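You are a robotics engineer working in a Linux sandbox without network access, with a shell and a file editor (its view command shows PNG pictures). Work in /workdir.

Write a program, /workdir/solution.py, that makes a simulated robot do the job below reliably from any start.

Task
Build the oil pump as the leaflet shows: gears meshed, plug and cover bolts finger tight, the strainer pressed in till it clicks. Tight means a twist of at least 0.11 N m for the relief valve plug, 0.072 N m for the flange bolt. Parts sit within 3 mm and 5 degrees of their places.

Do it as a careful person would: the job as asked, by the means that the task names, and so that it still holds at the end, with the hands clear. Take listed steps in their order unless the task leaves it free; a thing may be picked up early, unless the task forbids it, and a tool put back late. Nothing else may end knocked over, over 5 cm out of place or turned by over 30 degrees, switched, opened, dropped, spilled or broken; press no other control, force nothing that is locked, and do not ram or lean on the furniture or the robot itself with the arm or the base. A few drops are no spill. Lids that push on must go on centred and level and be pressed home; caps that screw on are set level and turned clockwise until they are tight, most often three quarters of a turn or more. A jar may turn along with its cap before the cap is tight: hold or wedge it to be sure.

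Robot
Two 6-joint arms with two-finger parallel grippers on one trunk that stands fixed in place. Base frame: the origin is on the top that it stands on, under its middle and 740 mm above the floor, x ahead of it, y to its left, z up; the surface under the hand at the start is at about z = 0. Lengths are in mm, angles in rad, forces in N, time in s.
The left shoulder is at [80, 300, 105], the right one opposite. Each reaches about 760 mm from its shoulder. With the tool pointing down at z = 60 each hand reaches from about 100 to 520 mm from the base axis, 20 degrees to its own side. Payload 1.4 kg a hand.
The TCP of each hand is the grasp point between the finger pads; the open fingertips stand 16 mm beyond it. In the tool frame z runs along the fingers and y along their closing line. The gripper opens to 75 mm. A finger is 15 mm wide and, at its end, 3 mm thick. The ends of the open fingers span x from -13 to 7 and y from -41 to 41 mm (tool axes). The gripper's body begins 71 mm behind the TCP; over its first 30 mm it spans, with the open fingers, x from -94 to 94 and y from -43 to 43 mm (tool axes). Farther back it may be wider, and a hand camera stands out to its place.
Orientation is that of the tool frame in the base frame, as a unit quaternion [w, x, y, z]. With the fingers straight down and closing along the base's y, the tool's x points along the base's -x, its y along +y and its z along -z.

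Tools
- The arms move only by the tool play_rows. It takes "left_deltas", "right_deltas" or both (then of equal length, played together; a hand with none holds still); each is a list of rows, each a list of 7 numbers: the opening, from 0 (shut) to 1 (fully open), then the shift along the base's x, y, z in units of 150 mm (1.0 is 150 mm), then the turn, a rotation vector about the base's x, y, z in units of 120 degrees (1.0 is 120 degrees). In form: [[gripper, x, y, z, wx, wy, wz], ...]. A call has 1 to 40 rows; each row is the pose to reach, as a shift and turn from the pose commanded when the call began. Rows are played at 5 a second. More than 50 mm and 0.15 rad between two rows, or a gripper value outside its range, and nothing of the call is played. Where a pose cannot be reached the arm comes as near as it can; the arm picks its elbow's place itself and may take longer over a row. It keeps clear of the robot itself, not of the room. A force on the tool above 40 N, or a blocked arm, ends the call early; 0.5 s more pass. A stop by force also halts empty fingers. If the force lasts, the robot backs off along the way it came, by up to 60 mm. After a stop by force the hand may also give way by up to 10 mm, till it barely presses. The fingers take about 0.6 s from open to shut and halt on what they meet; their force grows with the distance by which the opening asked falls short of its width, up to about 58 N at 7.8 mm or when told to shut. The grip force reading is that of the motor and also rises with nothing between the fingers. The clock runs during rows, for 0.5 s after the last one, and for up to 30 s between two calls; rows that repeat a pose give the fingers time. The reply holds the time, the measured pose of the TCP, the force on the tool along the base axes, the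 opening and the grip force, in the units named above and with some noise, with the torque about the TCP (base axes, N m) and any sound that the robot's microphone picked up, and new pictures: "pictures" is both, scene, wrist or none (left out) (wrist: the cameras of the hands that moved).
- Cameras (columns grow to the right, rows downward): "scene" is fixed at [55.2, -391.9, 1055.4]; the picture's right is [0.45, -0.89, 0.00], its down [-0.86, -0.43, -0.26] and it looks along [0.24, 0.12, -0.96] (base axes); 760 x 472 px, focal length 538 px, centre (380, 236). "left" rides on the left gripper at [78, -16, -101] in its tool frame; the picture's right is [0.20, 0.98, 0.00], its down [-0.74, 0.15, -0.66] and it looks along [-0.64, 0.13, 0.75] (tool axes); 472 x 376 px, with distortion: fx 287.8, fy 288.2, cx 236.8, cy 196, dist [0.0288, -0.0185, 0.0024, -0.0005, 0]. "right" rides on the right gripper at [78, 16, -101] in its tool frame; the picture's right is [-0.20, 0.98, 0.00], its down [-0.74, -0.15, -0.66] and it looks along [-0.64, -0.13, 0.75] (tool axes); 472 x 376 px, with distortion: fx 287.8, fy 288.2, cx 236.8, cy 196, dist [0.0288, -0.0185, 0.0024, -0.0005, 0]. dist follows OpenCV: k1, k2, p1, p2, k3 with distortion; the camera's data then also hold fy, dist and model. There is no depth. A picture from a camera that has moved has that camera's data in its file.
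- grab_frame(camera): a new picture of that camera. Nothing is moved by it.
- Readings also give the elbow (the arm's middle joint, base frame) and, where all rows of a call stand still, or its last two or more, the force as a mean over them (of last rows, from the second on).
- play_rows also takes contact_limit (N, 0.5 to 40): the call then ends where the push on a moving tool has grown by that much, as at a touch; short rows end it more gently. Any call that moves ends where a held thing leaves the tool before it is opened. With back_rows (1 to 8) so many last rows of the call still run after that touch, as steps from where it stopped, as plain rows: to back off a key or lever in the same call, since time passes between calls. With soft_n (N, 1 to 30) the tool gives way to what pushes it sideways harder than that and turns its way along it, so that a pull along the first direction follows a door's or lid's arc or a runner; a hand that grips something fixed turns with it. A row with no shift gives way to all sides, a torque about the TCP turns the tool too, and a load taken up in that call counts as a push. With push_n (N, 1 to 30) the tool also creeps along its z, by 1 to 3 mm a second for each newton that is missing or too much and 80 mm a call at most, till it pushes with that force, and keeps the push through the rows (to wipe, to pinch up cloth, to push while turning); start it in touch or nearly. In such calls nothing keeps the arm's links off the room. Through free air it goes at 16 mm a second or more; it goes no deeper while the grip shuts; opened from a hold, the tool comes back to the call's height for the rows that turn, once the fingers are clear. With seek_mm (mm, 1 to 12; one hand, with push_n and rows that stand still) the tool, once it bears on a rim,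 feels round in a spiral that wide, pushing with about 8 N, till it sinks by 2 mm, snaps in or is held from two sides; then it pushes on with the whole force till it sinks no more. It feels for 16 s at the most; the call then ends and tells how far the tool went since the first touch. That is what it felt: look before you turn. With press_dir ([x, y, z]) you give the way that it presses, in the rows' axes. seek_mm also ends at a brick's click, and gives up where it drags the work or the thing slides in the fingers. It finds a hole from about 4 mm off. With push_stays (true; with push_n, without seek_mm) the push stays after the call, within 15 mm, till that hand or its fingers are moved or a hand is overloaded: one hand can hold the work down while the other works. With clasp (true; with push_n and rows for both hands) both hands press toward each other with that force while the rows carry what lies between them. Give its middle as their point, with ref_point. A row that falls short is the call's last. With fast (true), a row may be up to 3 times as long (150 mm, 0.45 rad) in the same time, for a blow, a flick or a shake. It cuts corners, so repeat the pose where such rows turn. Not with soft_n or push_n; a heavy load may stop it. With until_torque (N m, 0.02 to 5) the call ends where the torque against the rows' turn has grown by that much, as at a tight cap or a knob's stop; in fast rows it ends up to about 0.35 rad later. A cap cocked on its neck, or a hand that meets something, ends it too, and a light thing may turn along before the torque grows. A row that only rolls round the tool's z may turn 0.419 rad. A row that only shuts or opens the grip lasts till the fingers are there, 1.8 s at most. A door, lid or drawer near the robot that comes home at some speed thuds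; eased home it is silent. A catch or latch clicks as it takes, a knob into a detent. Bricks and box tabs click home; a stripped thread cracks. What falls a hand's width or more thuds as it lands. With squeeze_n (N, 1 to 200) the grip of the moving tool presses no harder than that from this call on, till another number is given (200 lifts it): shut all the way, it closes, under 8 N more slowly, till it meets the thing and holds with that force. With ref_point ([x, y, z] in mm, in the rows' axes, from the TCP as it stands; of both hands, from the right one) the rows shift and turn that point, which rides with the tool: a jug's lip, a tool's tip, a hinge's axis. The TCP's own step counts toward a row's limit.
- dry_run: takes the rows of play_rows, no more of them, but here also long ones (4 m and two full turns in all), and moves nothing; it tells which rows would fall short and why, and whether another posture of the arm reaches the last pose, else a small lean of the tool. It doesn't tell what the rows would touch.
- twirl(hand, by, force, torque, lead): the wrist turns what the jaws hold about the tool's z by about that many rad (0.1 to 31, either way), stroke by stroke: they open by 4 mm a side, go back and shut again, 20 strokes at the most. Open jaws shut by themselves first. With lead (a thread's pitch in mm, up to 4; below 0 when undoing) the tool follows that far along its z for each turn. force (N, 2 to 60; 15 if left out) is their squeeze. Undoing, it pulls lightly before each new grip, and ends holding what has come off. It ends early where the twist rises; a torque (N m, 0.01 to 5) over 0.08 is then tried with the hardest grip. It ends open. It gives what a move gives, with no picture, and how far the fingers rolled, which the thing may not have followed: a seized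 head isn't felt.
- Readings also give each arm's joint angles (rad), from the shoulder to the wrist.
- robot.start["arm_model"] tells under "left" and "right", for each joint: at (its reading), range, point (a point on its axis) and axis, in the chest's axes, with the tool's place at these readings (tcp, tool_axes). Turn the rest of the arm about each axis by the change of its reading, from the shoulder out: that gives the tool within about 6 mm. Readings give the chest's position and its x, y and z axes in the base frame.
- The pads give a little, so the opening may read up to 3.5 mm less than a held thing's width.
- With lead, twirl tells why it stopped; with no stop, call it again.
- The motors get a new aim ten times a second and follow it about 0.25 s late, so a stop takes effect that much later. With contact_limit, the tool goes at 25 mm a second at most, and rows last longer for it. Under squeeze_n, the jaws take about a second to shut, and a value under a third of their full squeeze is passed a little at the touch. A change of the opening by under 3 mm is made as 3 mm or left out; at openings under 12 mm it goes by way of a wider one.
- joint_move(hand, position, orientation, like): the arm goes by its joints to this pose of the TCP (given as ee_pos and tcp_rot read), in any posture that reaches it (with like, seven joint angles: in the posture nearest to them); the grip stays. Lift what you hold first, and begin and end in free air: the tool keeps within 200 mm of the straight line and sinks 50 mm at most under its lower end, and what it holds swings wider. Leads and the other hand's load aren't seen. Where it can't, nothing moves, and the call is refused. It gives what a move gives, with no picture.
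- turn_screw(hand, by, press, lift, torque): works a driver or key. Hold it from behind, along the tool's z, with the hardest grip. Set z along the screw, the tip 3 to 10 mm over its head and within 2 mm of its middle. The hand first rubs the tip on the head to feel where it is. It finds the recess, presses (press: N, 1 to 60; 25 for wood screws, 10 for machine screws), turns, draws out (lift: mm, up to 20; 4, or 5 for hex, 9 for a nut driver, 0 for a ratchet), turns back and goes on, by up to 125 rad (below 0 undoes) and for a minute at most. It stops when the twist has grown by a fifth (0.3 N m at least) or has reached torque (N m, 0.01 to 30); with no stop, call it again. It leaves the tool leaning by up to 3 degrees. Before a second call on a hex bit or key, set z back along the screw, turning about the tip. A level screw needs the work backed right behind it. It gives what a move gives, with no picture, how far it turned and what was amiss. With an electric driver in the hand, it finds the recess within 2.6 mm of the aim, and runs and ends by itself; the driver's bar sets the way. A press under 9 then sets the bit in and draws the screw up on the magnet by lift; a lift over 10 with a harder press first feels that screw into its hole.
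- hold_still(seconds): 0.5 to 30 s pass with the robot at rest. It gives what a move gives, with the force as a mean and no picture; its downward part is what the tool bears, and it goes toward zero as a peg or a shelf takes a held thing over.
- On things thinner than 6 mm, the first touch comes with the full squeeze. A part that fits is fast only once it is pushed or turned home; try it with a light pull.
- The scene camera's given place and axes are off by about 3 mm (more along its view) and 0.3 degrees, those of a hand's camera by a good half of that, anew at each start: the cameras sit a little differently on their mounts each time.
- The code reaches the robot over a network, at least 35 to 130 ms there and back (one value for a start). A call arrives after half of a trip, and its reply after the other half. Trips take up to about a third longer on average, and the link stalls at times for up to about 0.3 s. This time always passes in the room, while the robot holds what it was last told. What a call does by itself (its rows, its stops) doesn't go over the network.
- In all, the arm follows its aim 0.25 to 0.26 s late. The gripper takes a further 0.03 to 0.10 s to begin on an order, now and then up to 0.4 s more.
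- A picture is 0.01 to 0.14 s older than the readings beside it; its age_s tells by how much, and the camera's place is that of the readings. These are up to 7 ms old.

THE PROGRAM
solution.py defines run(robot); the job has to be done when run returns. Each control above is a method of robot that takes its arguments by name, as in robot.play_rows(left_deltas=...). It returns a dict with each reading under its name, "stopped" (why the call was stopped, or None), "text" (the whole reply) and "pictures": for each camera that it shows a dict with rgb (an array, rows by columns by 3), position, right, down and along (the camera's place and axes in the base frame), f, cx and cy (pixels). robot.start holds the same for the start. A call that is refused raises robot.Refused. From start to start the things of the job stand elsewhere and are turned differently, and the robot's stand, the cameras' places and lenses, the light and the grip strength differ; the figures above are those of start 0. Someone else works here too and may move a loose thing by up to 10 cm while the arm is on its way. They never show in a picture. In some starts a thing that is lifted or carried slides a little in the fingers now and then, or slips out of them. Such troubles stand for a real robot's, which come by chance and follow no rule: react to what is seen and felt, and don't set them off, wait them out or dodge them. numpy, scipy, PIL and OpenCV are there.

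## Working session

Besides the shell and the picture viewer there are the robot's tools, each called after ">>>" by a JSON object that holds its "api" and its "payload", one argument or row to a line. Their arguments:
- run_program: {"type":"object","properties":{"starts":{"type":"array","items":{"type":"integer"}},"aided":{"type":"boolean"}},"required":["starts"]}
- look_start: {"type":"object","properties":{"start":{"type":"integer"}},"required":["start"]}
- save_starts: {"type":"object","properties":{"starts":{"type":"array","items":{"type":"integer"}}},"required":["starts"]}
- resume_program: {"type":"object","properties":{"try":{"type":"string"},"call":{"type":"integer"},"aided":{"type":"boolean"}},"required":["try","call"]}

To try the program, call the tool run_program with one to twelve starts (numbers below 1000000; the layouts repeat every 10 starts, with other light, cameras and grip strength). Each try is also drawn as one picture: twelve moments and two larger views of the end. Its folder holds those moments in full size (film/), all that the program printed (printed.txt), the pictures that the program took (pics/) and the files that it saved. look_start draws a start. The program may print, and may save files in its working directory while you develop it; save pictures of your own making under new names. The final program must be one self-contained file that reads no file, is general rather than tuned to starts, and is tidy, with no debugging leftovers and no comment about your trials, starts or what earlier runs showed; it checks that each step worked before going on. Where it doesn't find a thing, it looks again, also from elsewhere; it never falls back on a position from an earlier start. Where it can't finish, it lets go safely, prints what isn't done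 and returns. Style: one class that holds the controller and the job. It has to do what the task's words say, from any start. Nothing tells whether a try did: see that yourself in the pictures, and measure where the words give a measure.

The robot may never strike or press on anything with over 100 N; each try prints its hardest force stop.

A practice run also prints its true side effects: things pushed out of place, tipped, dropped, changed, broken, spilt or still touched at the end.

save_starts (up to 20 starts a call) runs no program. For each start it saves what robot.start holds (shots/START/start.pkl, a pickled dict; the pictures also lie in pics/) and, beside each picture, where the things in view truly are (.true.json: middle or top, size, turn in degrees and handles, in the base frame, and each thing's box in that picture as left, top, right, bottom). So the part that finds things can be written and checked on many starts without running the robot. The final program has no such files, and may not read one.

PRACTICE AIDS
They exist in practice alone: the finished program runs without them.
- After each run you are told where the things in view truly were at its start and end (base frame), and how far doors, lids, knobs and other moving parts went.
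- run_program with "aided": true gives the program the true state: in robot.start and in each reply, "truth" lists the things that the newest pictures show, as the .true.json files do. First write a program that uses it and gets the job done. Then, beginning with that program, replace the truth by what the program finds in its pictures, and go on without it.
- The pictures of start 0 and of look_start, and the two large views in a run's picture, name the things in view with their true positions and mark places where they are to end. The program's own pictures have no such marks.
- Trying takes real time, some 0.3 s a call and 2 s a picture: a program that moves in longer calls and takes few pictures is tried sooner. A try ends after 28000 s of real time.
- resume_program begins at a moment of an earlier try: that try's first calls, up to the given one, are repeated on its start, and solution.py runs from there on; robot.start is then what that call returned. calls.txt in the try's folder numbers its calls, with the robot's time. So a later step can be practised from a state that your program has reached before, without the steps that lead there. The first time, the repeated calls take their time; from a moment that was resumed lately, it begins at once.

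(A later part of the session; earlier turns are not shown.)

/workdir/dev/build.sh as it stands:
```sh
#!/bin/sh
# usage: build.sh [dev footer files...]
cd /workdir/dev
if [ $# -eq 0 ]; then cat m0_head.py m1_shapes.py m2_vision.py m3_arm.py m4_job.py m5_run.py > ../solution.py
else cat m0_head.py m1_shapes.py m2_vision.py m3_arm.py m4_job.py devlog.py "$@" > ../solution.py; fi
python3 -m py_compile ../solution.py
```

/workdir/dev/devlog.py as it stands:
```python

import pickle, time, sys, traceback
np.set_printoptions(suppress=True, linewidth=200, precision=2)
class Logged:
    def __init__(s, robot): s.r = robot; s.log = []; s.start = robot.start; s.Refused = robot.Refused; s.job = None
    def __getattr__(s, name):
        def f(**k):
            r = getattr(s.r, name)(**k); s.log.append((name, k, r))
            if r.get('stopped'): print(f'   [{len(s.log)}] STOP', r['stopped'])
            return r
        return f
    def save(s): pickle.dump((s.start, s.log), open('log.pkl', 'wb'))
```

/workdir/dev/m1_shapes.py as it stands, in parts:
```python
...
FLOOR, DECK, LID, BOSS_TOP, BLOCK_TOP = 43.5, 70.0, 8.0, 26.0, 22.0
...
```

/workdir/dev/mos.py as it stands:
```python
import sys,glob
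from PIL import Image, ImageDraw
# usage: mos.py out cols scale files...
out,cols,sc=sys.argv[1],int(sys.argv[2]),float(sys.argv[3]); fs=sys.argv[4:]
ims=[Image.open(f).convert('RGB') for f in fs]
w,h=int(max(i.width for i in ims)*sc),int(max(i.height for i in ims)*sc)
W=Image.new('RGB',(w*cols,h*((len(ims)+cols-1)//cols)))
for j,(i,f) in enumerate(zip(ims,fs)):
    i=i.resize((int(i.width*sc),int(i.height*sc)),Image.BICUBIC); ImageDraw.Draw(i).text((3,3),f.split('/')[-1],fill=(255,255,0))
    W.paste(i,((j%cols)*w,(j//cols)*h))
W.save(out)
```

>>> {"api": "run_program", "payload": {
  "starts": [1,2,3,4,5,6,7,8,9,0],
  "aided": true
}}

```text
start 1: the program ran to its end; ended at 38 s after 12 calls; force stops 0; side effects: none; picture: runs/007_start1/film.png
truly, at the start (base frame, mm): idler spindle middle [192.0, -140.0, 30.0], turned -70.0 degrees; drive gear middle [173.0, -88.0, 33.0], turned -70.0 degrees; idler gear middle [254.0, 32.0, 13.0], turned -20.0 degrees; relief plunger middle [209.0, -187.0, 25.0], turned -70.0 degrees; relief spring middle [155.0, -207.0, 25.0], turned -70.0 degrees; pump cover middle [553.0, -171.0, 13.0], turned -40.0 degrees; dowel middle [118.0, -108.0, 24.0], turned -70.0 degrees; dowel middle [136.0, -155.0, 24.0], turned -70.0 degrees; relief valve plug middle [515.0, -346.0, 27.0], turned -39.0 degrees; oil strainer middle [579.0, -402.0, 44.0], turned -39.0 degrees; flange bolt middle [471.0, -385.0, 25.0], turned -39.0 degrees; flange bolt middle [502.0, -410.0, 25.0], turned -22.0 degrees; flange bolt middle [533.0, -435.0, 25.0], turned -5.0 degrees; flange bolt middle [564.0, -460.0, 25.0], turned 12.0 degrees; pump leaflet middle [600.0, 26.0, 133.0], turned -42.0 degrees; wide parts block middle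 [164.0, -145.0, 11.0], turned -70.0 degrees
truly, at the end (base frame, mm): idler spindle middle [192.0, -140.0, 30.0], turned -70.0 degrees; drive gear middle [173.0, -88.0, 33.0], turned -70.0 degrees; idler gear middle [254.0, 32.0, 13.0], turned -20.0 degrees; relief plunger middle [209.0, -187.0, 25.0], turned -70.0 degrees; relief spring middle [155.0, -207.0, 25.0], turned -70.0 degrees; pump cover middle [553.0, -171.0, 13.0], turned -40.0 degrees; dowel middle [118.0, -108.0, 24.0], turned -70.0 degrees; dowel middle [136.0, -155.0, 24.0], turned -70.0 degrees; relief valve plug middle [515.0, -346.0, 27.0], turned -39.0 degrees; oil strainer middle [579.0, -402.0, 44.0], turned -39.0 degrees; flange bolt middle [471.0, -385.0, 25.0], turned -39.0 degrees; flange bolt middle [502.0, -410.0, 25.0], turned -22.0 degrees; flange bolt middle [533.0, -435.0, 25.0], turned -5.0 degrees; flange bolt middle [564.0, -460.0, 25.0], turned 12.0 degrees; wide parts block middle [164.0, -145.0, 11.0], turned -70.0 degrees; pump leaflet middle [600.0, 26.0, 133.0], turned -42.0 degrees
[-0.73 -0.15  1.69  1.36  1.57 -0.  ] 0.0
[-0.24 -0.15  1.69  1.36  1.57 -0.  ] 0.0
[ 0.24 -0.15  1.69  1.36  1.57 -0.  ] 0.0
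[ 0.73 -0.15  1.69  1.36  1.57 -0.  ] 0.0
[ 1.22 -0.15  1.69  1.36  1.57 -0.  ] 0.0
[0.45 0.58 1.05 1.51 1.57 0.01] 0.9
[ 0.62  0.4   1.37  1.38  1.57 -1.03] 0.0
[0.27 0.39 1.38 1.38 1.57 1.06] 0.0
[ 0.43  0.21  1.55  0.95  1.57 -0.01] 0.0
[ 0.44  0.18  1.61  1.06  1.24 -0.82] 0.0
[0.46 0.18 1.6  1.07 1.91 0.85] 0.0

start 2: the program ran to its end; ended at 38 s after 12 calls; force stops 0; side effects: none; picture: runs/007_start2/film.png
truly, at the start (base frame, mm): idler spindle middle [203.0, -118.0, 30.0], turned -75.0 degrees; drive gear middle [189.0, -65.0, 33.0], turned -75.0 degrees; idler gear middle [276.0, 128.0, 13.0], turned -54.0 degrees; relief plunger middle [216.0, -166.0, 25.0], turned -75.0 degrees; relief spring middle [160.0, -181.0, 25.0], turned -75.0 degrees; pump cover middle [642.0, -222.0, 13.0], turned -42.0 degrees; dowel middle [133.0, -80.0, 24.0], turned -75.0 degrees; dowel middle [146.0, -128.0, 24.0], turned -75.0 degrees; relief valve plug middle [440.0, -353.0, 27.0], turned -29.0 degrees; oil strainer middle [513.0, -397.0, 44.0], turned -29.0 degrees; flange bolt middle [403.0, -399.0, 25.0], turned -29.0 degrees; flange bolt middle [438.0, -419.0, 25.0], turned -12.0 degrees; flange bolt middle [473.0, -438.0, 25.0], turned 5.0 degrees; flange bolt middle [508.0, -457.0, 25.0], turned 22.0 degrees; bolt block middle [472.0, -399.0, 11.0], turned -29.0 degrees; pump leaflet middle [532.0, 93.0, 133.0], turned -47.0 degrees
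truly, at the end (base frame, mm): drive gear middle [189.0, -65.0, 33.0], turned -75.0 degrees; idler gear middle [276.0, 128.0, 13.0], turned -54.0 degrees; pump cover middle [642.0, -222.0, 13.0], turned -42.0 degrees; dowel middle [133.0, -80.0, 24.0], turned -75.0 degrees; relief valve plug middle [440.0, -353.0, 27.0], turned -29.0 degrees; oil strainer middle [513.0, -397.0, 44.0], turned -29.0 degrees; flange bolt middle [403.0, -399.0, 25.0], turned -29.0 degrees; flange bolt middle [438.0, -419.0, 25.0], turned -12.0 degrees; flange bolt middle [473.0, -438.0, 25.0], turned 5.0 degrees; flange bolt middle [508.0, -457.0, 25.0], turned 22.0 degrees; wide parts block middle [175.0, -120.0, 11.0], turned -75.0 degrees; bolt block middle [472.0, -399.0, 11.0], turned -29.0 degrees; pump leaflet middle [532.0, 93.0, 133.0], turned -47.0 degrees
[-0.73 -0.15  1.68  1.36  1.57 -0.  ] 0.0
[-0.24 -0.15  1.68  1.36  1.57 -0.  ] 0.0
[ 0.24 -0.15  1.68  1.36  1.57 -0.  ] 0.0
[ 0.73 -0.15  1.68  1.36  1.57 -0.  ] 0.0
[ 1.22 -0.15  1.68  1.36  1.57 -0.  ] 0.0
[0.45 0.58 1.05 1.51 1.57 0.01] 1.3
[ 0.62  0.4   1.36  1.38  1.57 -1.03] 0.0
[0.27 0.39 1.37 1.38 1.57 1.06] 0.0
[ 0.43  0.21  1.55  0.95  1.57 -0.01] 0.0
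[ 0.44  0.18  1.61  1.06  1.24 -0.82] 0.0
[0.46 0.18 1.6  1.07 1.91 0.85] 0.0

start 3: the program ran to its end; ended at 38 s after 12 calls; force stops 0; side effects: none; picture: runs/007_start3/film.png
truly, at the start (base frame, mm): idler spindle middle [186.0, -115.0, 30.0], turned -61.0 degrees; drive gear middle [160.0, -66.0, 33.0], turned -61.0 degrees; idler gear middle [308.0, 31.0, 13.0], turned -21.0 degrees; relief plunger middle [211.0, -158.0, 25.0], turned -61.0 degrees; relief spring middle [160.0, -186.0, 25.0], turned -61.0 degrees; pump cover middle [562.0, -174.0, 13.0], turned -56.0 degrees; dowel middle [109.0, -95.0, 24.0], turned -61.0 degrees; dowel middle [133.0, -138.0, 24.0], turned -61.0 degrees; relief valve plug middle [550.0, -327.0, 27.0], turned -40.0 degrees; oil strainer middle [614.0, -383.0, 44.0], turned -40.0 degrees; flange bolt middle [506.0, -365.0, 25.0], turned -40.0 degrees; flange bolt middle [537.0, -391.0, 25.0], turned -23.0 degrees; flange bolt middle [567.0, -416.0, 25.0], turned -6.0 degrees; flange bolt middle [598.0, -442.0, 25.0], turned 11.0 degrees; pump leaflet middle [561.0, 79.0, 133.0], turned -44.0 degrees; wide parts block middle [160.0, -124.0, 11.0], turned -61.0 degrees
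truly, at the end (base frame, mm): idler spindle middle [186.0, -115.0, 30.0], turned -61.0 degrees; drive gear middle [160.0, -66.0, 33.0], turned -61.0 degrees; idler gear middle [308.0, 31.0, 13.0], turned -21.0 degrees; relief plunger middle [211.0, -158.0, 25.0], turned -61.0 degrees; relief spring middle [160.0, -186.0, 25.0], turned -61.0 degrees; pump cover middle [562.0, -174.0, 13.0], turned -56.0 degrees; dowel middle [109.0, -95.0, 24.0], turned -61.0 degrees; dowel middle [133.0, -138.0, 24.0], turned -61.0 degrees; relief valve plug middle [550.0, -327.0, 27.0], turned -40.0 degrees; oil strainer middle [614.0, -383.0, 44.0], turned -40.0 degrees; flange bolt middle [506.0, -365.0, 25.0], turned -40.0 degrees; flange bolt middle [537.0, -391.0, 25.0], turned -23.0 degrees; wide parts block middle [160.0, -124.0, 11.0], turned -61.0 degrees; pump leaflet middle [561.0, 79.0, 133.0], turned -44.0 degrees; bolt block middle [573.0, -378.0, 11.0], turned -40.0 degrees
[-0.73 -0.15  1.69  1.36  1.57  0.  ] 0.0
[-0.24 -0.15  1.69  1.36  1.57  0.  ] 0.0
[ 0.24 -0.15  1.69  1.36  1.57  0.  ] 0.0
[ 0.73 -0.15  1.69  1.36  1.57  0.  ] 0.0
[ 1.22 -0.15  1.69  1.36  1.57  0.  ] 0.0
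[0.45 0.58 1.05 1.51 1.57 0.01] 1.1
[ 0.62  0.4   1.36  1.38  1.57 -1.03] 0.0
[0.27 0.39 1.37 1.38 1.57 1.06] 0.0
[ 0.43  0.21  1.55  0.95  1.57 -0.01] 0.0
[ 0.44  0.18  1.61  1.06  1.24 -0.82] 0.0
[0.46 0.18 1.6  1.07 1.91 0.85] 0.0

start 4: the program ran to its end; ended at 39 s after 12 calls; force stops 0; side effects: none; picture: runs/007_start4/film.png
truly, at the start (base frame, mm): idler spindle middle [199.0, -149.0, 30.0], turned -64.0 degrees; drive gear middle [175.0, -100.0, 33.0], turned -64.0 degrees; idler gear middle [404.0, 150.0, 13.0], turned -44.0 degrees; relief plunger middle [221.0, -194.0, 25.0], turned -64.0 degrees; relief spring middle [168.0, -219.0, 25.0], turned -64.0 degrees; pump cover middle [588.0, -193.0, 13.0], turned -51.0 degrees; dowel middle [144.0, -170.0, 24.0], turned -64.0 degrees; relief valve plug middle [421.0, -359.0, 27.0], turned -27.0 degrees; oil strainer middle [495.0, -399.0, 44.0], turned -27.0 degrees; flange bolt middle [386.0, -406.0, 25.0], turned -27.0 degrees; flange bolt middle [422.0, -424.0, 25.0], turned -10.0 degrees; flange bolt middle [457.0, -442.0, 25.0], turned 7.0 degrees; flange bolt middle [493.0, -460.0, 25.0], turned 24.0 degrees; bolt block middle [454.0, -403.0, 11.0], turned -27.0 degrees; wide parts block middle [172.0, -157.0, 11.0], turned -64.0 degrees; pump leaflet middle [623.0, 4.0, 133.0], turned -46.0 degrees
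truly, at the end (base frame, mm): idler spindle middle [199.0, -149.0, 30.0], turned -64.0 degrees; drive gear middle [175.0, -100.0, 33.0], turned -64.0 degrees; idler gear middle [404.0, 150.0, 13.0], turned -44.0 degrees; relief plunger middle [221.0, -194.0, 25.0], turned -64.0 degrees; relief spring middle [168.0, -219.0, 25.0], turned -64.0 degrees; pump cover middle [588.0, -193.0, 13.0], turned -51.0 degrees; dowel middle [123.0, -125.0, 24.0], turned -64.0 degrees; dowel middle [144.0, -170.0, 24.0], turned -64.0 degrees; relief valve plug middle [421.0, -359.0, 27.0], turned -27.0 degrees; oil strainer middle [495.0, -399.0, 44.0], turned -27.0 degrees; flange bolt middle [386.0, -406.0, 25.0], turned -27.0 degrees; flange bolt middle [422.0, -424.0, 25.0], turned -10.0 degrees; flange bolt middle [457.0, -442.0, 25.0], turned 7.0 degrees; flange bolt middle [493.0, -460.0, 25.0], turned 24.0 degrees; wide parts block middle [172.0, -157.0, 11.0], turned -64.0 degrees; bolt block middle [454.0, -403.0, 11.0], turned -27.0 degrees
[-0.73 -0.15  1.69  1.36  1.57 -0.  ] 0.0
[-0.24 -0.15  1.69  1.36  1.57 -0.  ] 0.0
[ 0.24 -0.15  1.69  1.36  1.57 -0.  ] 0.0
[ 0.73 -0.15  1.69  1.36  1.57 -0.  ] 0.0
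[ 1.22 -0.15  1.69  1.36  1.57 -0.  ] 0.0
[0.45 0.58 1.05 1.51 1.57 0.01] 0.9
[ 0.62  0.4   1.37  1.38  1.57 -1.03] 0.0
[0.27 0.39 1.38 1.38 1.57 1.06] 0.0
[ 0.43  0.2   1.55  0.95  1.57 -0.01] 0.0
[ 0.44  0.18  1.61  1.06  1.24 -0.82] 0.0
[0.46 0.18 1.6  1.07 1.91 0.85] 0.0

start 5: the program ran to its end; ended at 38 s after 12 calls; force stops 0; side effects: none; picture: runs/007_start5/film.png
truly, at the start (base frame, mm): idler spindle middle [172.0, -107.0, 30.0], turned -68.0 degrees; drive gear middle [152.0, -56.0, 33.0], turned -68.0 degrees; idler gear middle [248.0, 62.0, 13.0], turned -37.0 degrees; relief plunger middle [191.0, -153.0, 25.0], turned -68.0 degrees; relief spring middle [137.0, -175.0, 25.0], turned -68.0 degrees; pump cover middle [558.0, -288.0, 13.0], turned -15.0 degrees; dowel middle [98.0, -77.0, 24.0], turned -68.0 degrees; dowel middle [117.0, -124.0, 24.0], turned -68.0 degrees; relief valve plug middle [473.0, -403.0, 27.0], turned -41.0 degrees; oil strainer middle [535.0, -461.0, 44.0], turned -41.0 degrees; flange bolt middle [427.0, -441.0, 25.0], turned -41.0 degrees; flange bolt middle [457.0, -467.0, 25.0], turned -24.0 degrees; flange bolt middle [488.0, -493.0, 25.0], turned -7.0 degrees; flange bolt middle [518.0, -519.0, 25.0], turned 10.0 degrees; pump leaflet middle [585.0, 35.0, 133.0], turned -44.0 degrees; bolt block middle [494.0, -455.0, 11.0], turned -41.0 degrees
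truly, at the end (base frame, mm): idler spindle middle [172.0, -107.0, 30.0], turned -68.0 degrees; drive gear middle [152.0, -56.0, 33.0], turned -68.0 degrees; idler gear middle [248.0, 62.0, 13.0], turned -37.0 degrees; relief plunger middle [191.0, -153.0, 25.0], turned -68.0 degrees; relief spring middle [137.0, -175.0, 25.0], turned -68.0 degrees; pump cover middle [558.0, -288.0, 13.0], turned -15.0 degrees; dowel middle [98.0, -77.0, 24.0], turned -68.0 degrees; dowel middle [117.0, -124.0, 24.0], turned -68.0 degrees; relief valve plug middle [473.0, -403.0, 27.0], turned -41.0 degrees; oil strainer middle [535.0, -461.0, 44.0], turned -41.0 degrees; flange bolt middle [427.0, -441.0, 25.0], turned -41.0 degrees; flange bolt middle [457.0, -467.0, 25.0], turned -24.0 degrees; flange bolt middle [488.0, -493.0, 25.0], turned -7.0 degrees; flange bolt middle [518.0, -519.0, 25.0], turned 10.0 degrees; pump leaflet middle [585.0, 35.0, 133.0], turned -44.0 degrees; wide parts block middle [145.0, -113.0, 11.0], turned -68.0 degrees
[-0.73 -0.15  1.69  1.36  1.57 -0.  ] 0.0
[-0.24 -0.15  1.69  1.36  1.57 -0.  ] 0.0
[ 0.24 -0.15  1.69  1.36  1.57 -0.  ] 0.0
[ 0.73 -0.15  1.69  1.36  1.57 -0.  ] 0.0
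[ 1.22 -0.15  1.69  1.36  1.57 -0.  ] 0.0
[0.45 0.58 1.05 1.51 1.57 0.01] 1.3
[ 0.62  0.4   1.36  1.38  1.57 -1.03] 0.0
[0.28 0.39 1.37 1.38 1.57 1.06] 0.0
[ 0.43  0.21  1.55  0.95  1.57 -0.01] 0.0
[ 0.44  0.18  1.61  1.06  1.24 -0.82] 0.0
[0.46 0.18 1.6  1.07 1.91 0.85] 0.0

start 6: the program ran to its end; ended at 38 s after 12 calls; force stops 0; side effects: none; picture: runs/007_start6/film.png
truly, at the start (base frame, mm): idler spindle middle [179.0, -110.0, 30.0], turned -40.0 degrees; drive gear middle [137.0, -74.0, 33.0], turned -40.0 degrees; idler gear middle [265.0, 89.0, 13.0], turned -16.0 degrees; relief plunger middle [217.0, -142.0, 25.0], turned -40.0 degrees; pump cover middle [589.0, -203.0, 13.0], turned -43.0 degrees; dowel middle [99.0, -119.0, 24.0], turned -40.0 degrees; dowel middle [138.0, -151.0, 24.0], turned -40.0 degrees; relief valve plug middle [448.0, -329.0, 27.0], turned -38.0 degrees; oil strainer middle [513.0, -385.0, 44.0], turned -38.0 degrees; flange bolt middle [404.0, -369.0, 25.0], turned -38.0 degrees; flange bolt middle [436.0, -393.0, 25.0], turned -21.0 degrees; flange bolt middle [467.0, -418.0, 25.0], turned -4.0 degrees; flange bolt middle [498.0, -443.0, 25.0], turned 13.0 degrees; bolt block middle [472.0, -380.0, 11.0], turned -38.0 degrees; pump leaflet middle [547.0, 95.0, 133.0], turned -44.0 degrees; wide parts block middle [157.0, -128.0, 11.0], turned -40.0 degrees
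truly, at the end (base frame, mm): idler spindle middle [179.0, -110.0, 30.0], turned -40.0 degrees; drive gear middle [137.0, -74.0, 33.0], turned -40.0 degrees; idler gear middle [265.0, 89.0, 13.0], turned -16.0 degrees; relief plunger middle [217.0, -142.0, 25.0], turned -40.0 degrees; pump cover middle [589.0, -203.0, 13.0], turned -43.0 degrees; dowel middle [99.0, -119.0, 24.0], turned -40.0 degrees; dowel middle [138.0, -151.0, 24.0], turned -40.0 degrees; relief valve plug middle [448.0, -329.0, 27.0], turned -38.0 degrees; flange bolt middle [404.0, -369.0, 25.0], turned -38.0 degrees; flange bolt middle [436.0, -393.0, 25.0], turned -21.0 degrees; flange bolt middle [467.0, -418.0, 25.0], turned -4.0 degrees; flange bolt middle [498.0, -443.0, 25.0], turned 13.0 degrees; bolt block middle [472.0, -380.0, 11.0], turned -38.0 degrees; wide parts block middle [157.0, -128.0, 11.0], turned -40.0 degrees; pump leaflet middle [547.0, 95.0, 133.0], turned -44.0 degrees
[-0.73 -0.15  1.69  1.36  1.57  0.  ] 0.0
[-0.24 -0.15  1.69  1.36  1.57  0.  ] 0.0
[ 0.24 -0.15  1.69  1.36  1.57  0.  ] 0.0
[ 0.73 -0.15  1.69  1.36  1.57  0.  ] 0.0
[ 1.22 -0.15  1.69  1.36  1.57  0.  ] 0.0
[0.45 0.58 1.05 1.51 1.57 0.01] 1.0
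[ 0.62  0.4   1.36  1.38  1.57 -1.03] 0.0
[0.27 0.39 1.37 1.38 1.57 1.06] 0.0
[ 0.43  0.21  1.55  0.95  1.57 -0.01] 0.0
[ 0.44  0.18  1.61  1.06  1.24 -0.82] 0.0
[0.46 0.18 1.6  1.07 1.91 0.85] 0.0

start 7: the program ran to its end; ended at 39 s after 12 calls; force stops 0; side effects: none; picture: runs/007_start7/film.png
truly, at the start (base frame, mm): idler spindle middle [185.0, 42.0, 30.0], turned -46.0 degrees; drive gear middle [147.0, 82.0, 33.0], turned -46.0 degrees; idler gear middle [327.0, 22.0, 13.0], turned -53.0 degrees; relief plunger middle [220.0, 6.0, 25.0], turned -46.0 degrees; relief spring middle [178.0, -34.0, 25.0], turned -46.0 degrees; pump cover middle [633.0, -158.0, 13.0], turned -59.0 degrees; dowel middle [105.0, 42.0, 24.0], turned -46.0 degrees; dowel middle [140.0, 6.0, 24.0], turned -46.0 degrees; relief valve plug middle [439.0, -348.0, 27.0], turned -37.0 degrees; oil strainer middle [504.0, -401.0, 44.0], turned -37.0 degrees; flange bolt middle [395.0, -388.0, 25.0], turned -37.0 degrees; flange bolt middle [427.0, -412.0, 25.0], turned -20.0 degrees; flange bolt middle [459.0, -436.0, 25.0], turned -3.0 degrees; flange bolt middle [491.0, -460.0, 25.0], turned 14.0 degrees; bolt block middle [463.0, -398.0, 11.0], turned -37.0 degrees; pump leaflet middle [498.0, 132.0, 133.0], turned -39.0 degrees
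truly, at the end (base frame, mm): idler spindle middle [185.0, 42.0, 30.0], turned -46.0 degrees; drive gear middle [147.0, 82.0, 33.0], turned -46.0 degrees; idler gear middle [327.0, 22.0, 13.0], turned -53.0 degrees; relief plunger middle [220.0, 6.0, 25.0], turned -46.0 degrees; relief spring middle [178.0, -34.0, 25.0], turned -46.0 degrees; pump cover middle [633.0, -158.0, 13.0], turned -59.0 degrees; dowel middle [105.0, 42.0, 24.0], turned -46.0 degrees; dowel middle [140.0, 6.0, 24.0], turned -46.0 degrees; relief valve plug middle [439.0, -348.0, 27.0], turned -37.0 degrees; oil strainer middle [504.0, -401.0, 44.0], turned -37.0 degrees; flange bolt middle [395.0, -388.0, 25.0], turned -37.0 degrees; flange bolt middle [427.0, -412.0, 25.0], turned -20.0 degrees; flange bolt middle [459.0, -436.0, 25.0], turned -3.0 degrees; flange bolt middle [491.0, -460.0, 25.0], turned 14.0 degrees; bolt block middle [463.0, -398.0, 11.0], turned -37.0 degrees; pump leaflet middle [498.0, 132.0, 133.0], turned -39.0 degrees
[-0.73 -0.15  1.69  1.36  1.57 -0.  ] 0.0
[-0.24 -0.15  1.69  1.36  1.57 -0.  ] 0.0
[ 0.24 -0.15  1.69  1.36  1.57 -0.  ] 0.0
[ 0.73 -0.15  1.69  1.36  1.57 -0.  ] 0.0
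[ 1.22 -0.15  1.69  1.36  1.57 -0.  ] 0.0
[0.45 0.58 1.05 1.51 1.57 0.01] 1.2
[ 0.62  0.4   1.36  1.38  1.57 -1.03] 0.0
[0.28 0.39 1.37 1.38 1.57 1.06] 0.0
[ 0.43  0.21  1.55  0.95  1.57 -0.01] 0.0
[ 0.44  0.18  1.61  1.06  1.24 -0.82] 0.0
[0.46 0.18 1.6  1.07 1.91 0.85] 0.0

start 8: the program ran to its end; ended at 38 s after 12 calls; force stops 0; side effects: none; picture: runs/007_start8/film.png
truly, at the start (base frame, mm): idler spindle middle [187.0, 5.0, 30.0], turned -44.0 degrees; drive gear middle [147.0, 43.0, 33.0], turned -44.0 degrees; idler gear middle [317.0, -21.0, 13.0], turned -41.0 degrees; relief plunger middle [223.0, -30.0, 25.0], turned -44.0 degrees; relief spring middle [183.0, -72.0, 25.0], turned -44.0 degrees; pump cover middle [645.0, -192.0, 13.0], turned -45.0 degrees; dowel middle [107.0, 1.0, 24.0], turned -44.0 degrees; dowel middle [143.0, -34.0, 24.0], turned -44.0 degrees; relief valve plug middle [512.0, -361.0, 27.0], turned -31.0 degrees; oil strainer middle [583.0, -408.0, 44.0], turned -31.0 degrees; flange bolt middle [473.0, -406.0, 25.0], turned -31.0 degrees; flange bolt middle [507.0, -426.0, 25.0], turned -14.0 degrees; flange bolt middle [541.0, -447.0, 25.0], turned 3.0 degrees; flange bolt middle [575.0, -468.0, 25.0], turned 20.0 degrees; pump leaflet middle [528.0, 119.0, 133.0], turned -42.0 degrees; bolt block middle [541.0, -409.0, 11.0], turned -31.0 degrees
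truly, at the end (base frame, mm): idler spindle middle [187.0, 5.0, 30.0], turned -44.0 degrees; drive gear middle [147.0, 43.0, 33.0], turned -44.0 degrees; idler gear middle [317.0, -21.0, 13.0], turned -41.0 degrees; relief plunger middle [223.0, -30.0, 25.0], turned -44.0 degrees; relief spring middle [183.0, -72.0, 25.0], turned -44.0 degrees; pump cover middle [645.0, -192.0, 13.0], turned -45.0 degrees; dowel middle [107.0, 1.0, 24.0], turned -44.0 degrees; dowel middle [143.0, -34.0, 24.0], turned -44.0 degrees; relief valve plug middle [512.0, -361.0, 27.0], turned -31.0 degrees; oil strainer middle [583.0, -408.0, 44.0], turned -31.0 degrees; flange bolt middle [473.0, -406.0, 25.0], turned -31.0 degrees; flange bolt middle [507.0, -426.0, 25.0], turned -14.0 degrees; flange bolt middle [541.0, -447.0, 25.0], turned 3.0 degrees; flange bolt middle [575.0, -468.0, 25.0], turned 20.0 degrees; wide parts block middle [164.0, -12.0, 11.0], turned -44.0 degrees; pump leaflet middle [528.0, 119.0, 133.0], turned -42.0 degrees
[-0.73 -0.15  1.69  1.36  1.57 -0.  ] 0.0
[-0.24 -0.15  1.69  1.36  1.57 -0.  ] 0.0
[ 0.24 -0.15  1.69  1.36  1.57 -0.  ] 0.0
[ 0.73 -0.15  1.69  1.36  1.57 -0.  ] 0.0
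[ 1.22 -0.15  1.69  1.36  1.57 -0.  ] 0.0
[0.45 0.58 1.05 1.51 1.57 0.01] 1.0
[ 0.62  0.4   1.36  1.38  1.57 -1.03] 0.0
[0.27 0.39 1.37 1.38 1.57 1.06] 0.0
[ 0.43  0.21  1.55  0.95  1.57 -0.01] 0.0
[ 0.44  0.18  1.61  1.06  1.24 -0.82] 0.0
[0.46 0.18 1.6  1.07 1.91 0.85] 0.0

start 9: the program ran to its end; ended at 38 s after 12 calls; force stops 0; side effects: none; picture: runs/007_start9/film.png
truly, at the start (base frame, mm): idler spindle middle [188.0, -116.0, 30.0], turned -77.0 degrees; drive gear middle [176.0, -62.0, 33.0], turned -77.0 degrees; idler gear middle [191.0, 45.0, 13.0], turned -35.0 degrees; relief plunger middle [200.0, -164.0, 25.0], turned -77.0 degrees; relief spring middle [143.0, -177.0, 25.0], turned -77.0 degrees; pump cover middle [549.0, -169.0, 13.0], turned -46.0 degrees; dowel middle [119.0, -75.0, 24.0], turned -77.0 degrees; dowel middle [131.0, -124.0, 24.0], turned -77.0 degrees; relief valve plug middle [568.0, -336.0, 27.0], turned -42.0 degrees; oil strainer middle [629.0, -395.0, 44.0], turned -42.0 degrees; flange bolt middle [522.0, -372.0, 25.0], turned -42.0 degrees; flange bolt middle [552.0, -399.0, 25.0], turned -25.0 degrees; flange bolt middle [581.0, -426.0, 25.0], turned -8.0 degrees; flange bolt middle [611.0, -453.0, 25.0], turned 9.0 degrees; pump leaflet middle [553.0, 93.0, 133.0], turned -46.0 degrees; wide parts block middle [160.0, -117.0, 11.0], turned -77.0 degrees
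truly, at the end (base frame, mm): idler spindle middle [188.0, -116.0, 30.0], turned -77.0 degrees; drive gear middle [176.0, -62.0, 33.0], turned -77.0 degrees; idler gear middle [191.0, 45.0, 13.0], turned -35.0 degrees; relief plunger middle [200.0, -164.0, 25.0], turned -77.0 degrees; relief spring middle [143.0, -177.0, 25.0], turned -77.0 degrees; pump cover middle [549.0, -169.0, 13.0], turned -46.0 degrees; dowel middle [119.0, -75.0, 24.0], turned -77.0 degrees; dowel middle [131.0, -124.0, 24.0], turned -77.0 degrees; relief valve plug middle [568.0, -336.0, 27.0], turned -42.0 degrees; oil strainer middle [629.0, -395.0, 44.0], turned -42.0 degrees; flange bolt middle [522.0, -372.0, 25.0], turned -42.0 degrees; flange bolt middle [552.0, -399.0, 25.0], turned -25.0 degrees; flange bolt middle [581.0, -426.0, 25.0], turned -8.0 degrees; flange bolt middle [611.0, -453.0, 25.0], turned 9.0 degrees; wide parts block middle [160.0, -117.0, 11.0], turned -77.0 degrees; pump leaflet middle [553.0, 93.0, 133.0], turned -46.0 degrees
[-0.73 -0.15  1.69  1.36  1.57 -0.  ] 0.0
[-0.24 -0.15  1.69  1.36  1.57 -0.  ] 0.0
[ 0.24 -0.15  1.69  1.36  1.57 -0.  ] 0.0
[ 0.73 -0.15  1.69  1.36  1.57 -0.  ] 0.0
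[ 1.22 -0.15  1.69  1.36  1.57 -0.  ] 0.0
[0.45 0.58 1.05 1.51 1.57 0.01] 1.1
[ 0.62  0.4   1.36  1.38  1.57 -1.03] 0.0
[0.27 0.39 1.37 1.38 1.57 1.06] 0.0
[ 0.43  0.21  1.55  0.95  1.57 -0.01] 0.0
[ 0.44  0.18  1.61  1.06  1.24 -0.82] 0.0
[0.46 0.18 1.6  1.07 1.91 0.85] 0.0

start 0: the program ran to its end; ended at 38 s after 12 calls; force stops 0; side effects: none; picture: runs/007_start0/film.png
truly, at the start (base frame, mm): idler spindle middle [186.0, -94.0, 30.0], turned -53.0 degrees; drive gear middle [153.0, -50.0, 33.0], turned -53.0 degrees; idler gear middle [225.0, 8.0, 13.0], turned -65.0 degrees; relief plunger middle [216.0, -134.0, 25.0], turned -53.0 degrees; relief spring middle [170.0, -169.0, 25.0], turned -53.0 degrees; pump cover middle [601.0, -254.0, 13.0], turned -34.0 degrees; dowel middle [107.0, -85.0, 24.0], turned -53.0 degrees; dowel middle [137.0, -125.0, 24.0], turned -53.0 degrees; relief valve plug middle [411.0, -375.0, 27.0], turned -14.0 degrees; oil strainer middle [493.0, -398.0, 44.0], turned -14.0 degrees; flange bolt middle [387.0, -428.0, 25.0], turned -14.0 degrees; flange bolt middle [426.0, -438.0, 25.0], turned 3.0 degrees; flange bolt middle [465.0, -448.0, 25.0], turned 20.0 degrees; flange bolt middle [504.0, -457.0, 25.0], turned 37.0 degrees; bolt block middle [453.0, -411.0, 11.0], turned -14.0 degrees; pump leaflet middle [499.0, 80.0, 133.0], turned -47.0 degrees
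truly, at the end (base frame, mm): drive gear middle [153.0, -50.0, 33.0], turned -53.0 degrees; idler gear middle [225.0, 8.0, 13.0], turned -65.0 degrees; pump cover middle [601.0, -254.0, 13.0], turned -34.0 degrees; dowel middle [107.0, -85.0, 24.0], turned -53.0 degrees; relief valve plug middle [411.0, -375.0, 27.0], turned -14.0 degrees; oil strainer middle [493.0, -398.0, 44.0], turned -14.0 degrees; flange bolt middle [387.0, -428.0, 25.0], turned -14.0 degrees; flange bolt middle [426.0, -438.0, 25.0], turned 3.0 degrees; flange bolt middle [465.0, -448.0, 25.0], turned 20.0 degrees; flange bolt middle [504.0, -457.0, 25.0], turned 37.0 degrees; pump leaflet middle [499.0, 80.0, 133.0], turned -47.0 degrees; wide parts block middle [161.0, -107.0, 11.0], turned -53.0 degrees; bolt block middle [453.0, -411.0, 11.0], turned -14.0 degrees
[-0.73 -0.15  1.69  1.36  1.57  0.  ] 0.0
[-0.24 -0.15  1.69  1.36  1.57  0.  ] 0.0
[ 0.24 -0.15  1.69  1.36  1.57  0.  ] 0.0
[ 0.73 -0.15  1.69  1.36  1.57  0.  ] 0.0
[ 1.22 -0.15  1.69  1.36  1.57  0.  ] 0.0
[0.45 0.58 1.05 1.51 1.57 0.01] 0.7
[ 0.62  0.4   1.37  1.38  1.57 -1.03] 0.0
[0.28 0.39 1.38 1.37 1.57 1.06] 0.0
[ 0.43  0.21  1.55  0.94  1.57 -0.01] 0.0
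[ 0.44  0.18  1.61  1.06  1.24 -0.82] 0.0
[0.46 0.18 1.6  1.07 1.91 0.85] 0.0
```

```bash
cd /workdir
python3 dev/mos.py v/a.png 5 0.8 $(for s in 3 4 7 9; do ls runs/007_start$s/pics/*right.png | sed -n 2,6p; done)
```

```text
(no output)
```

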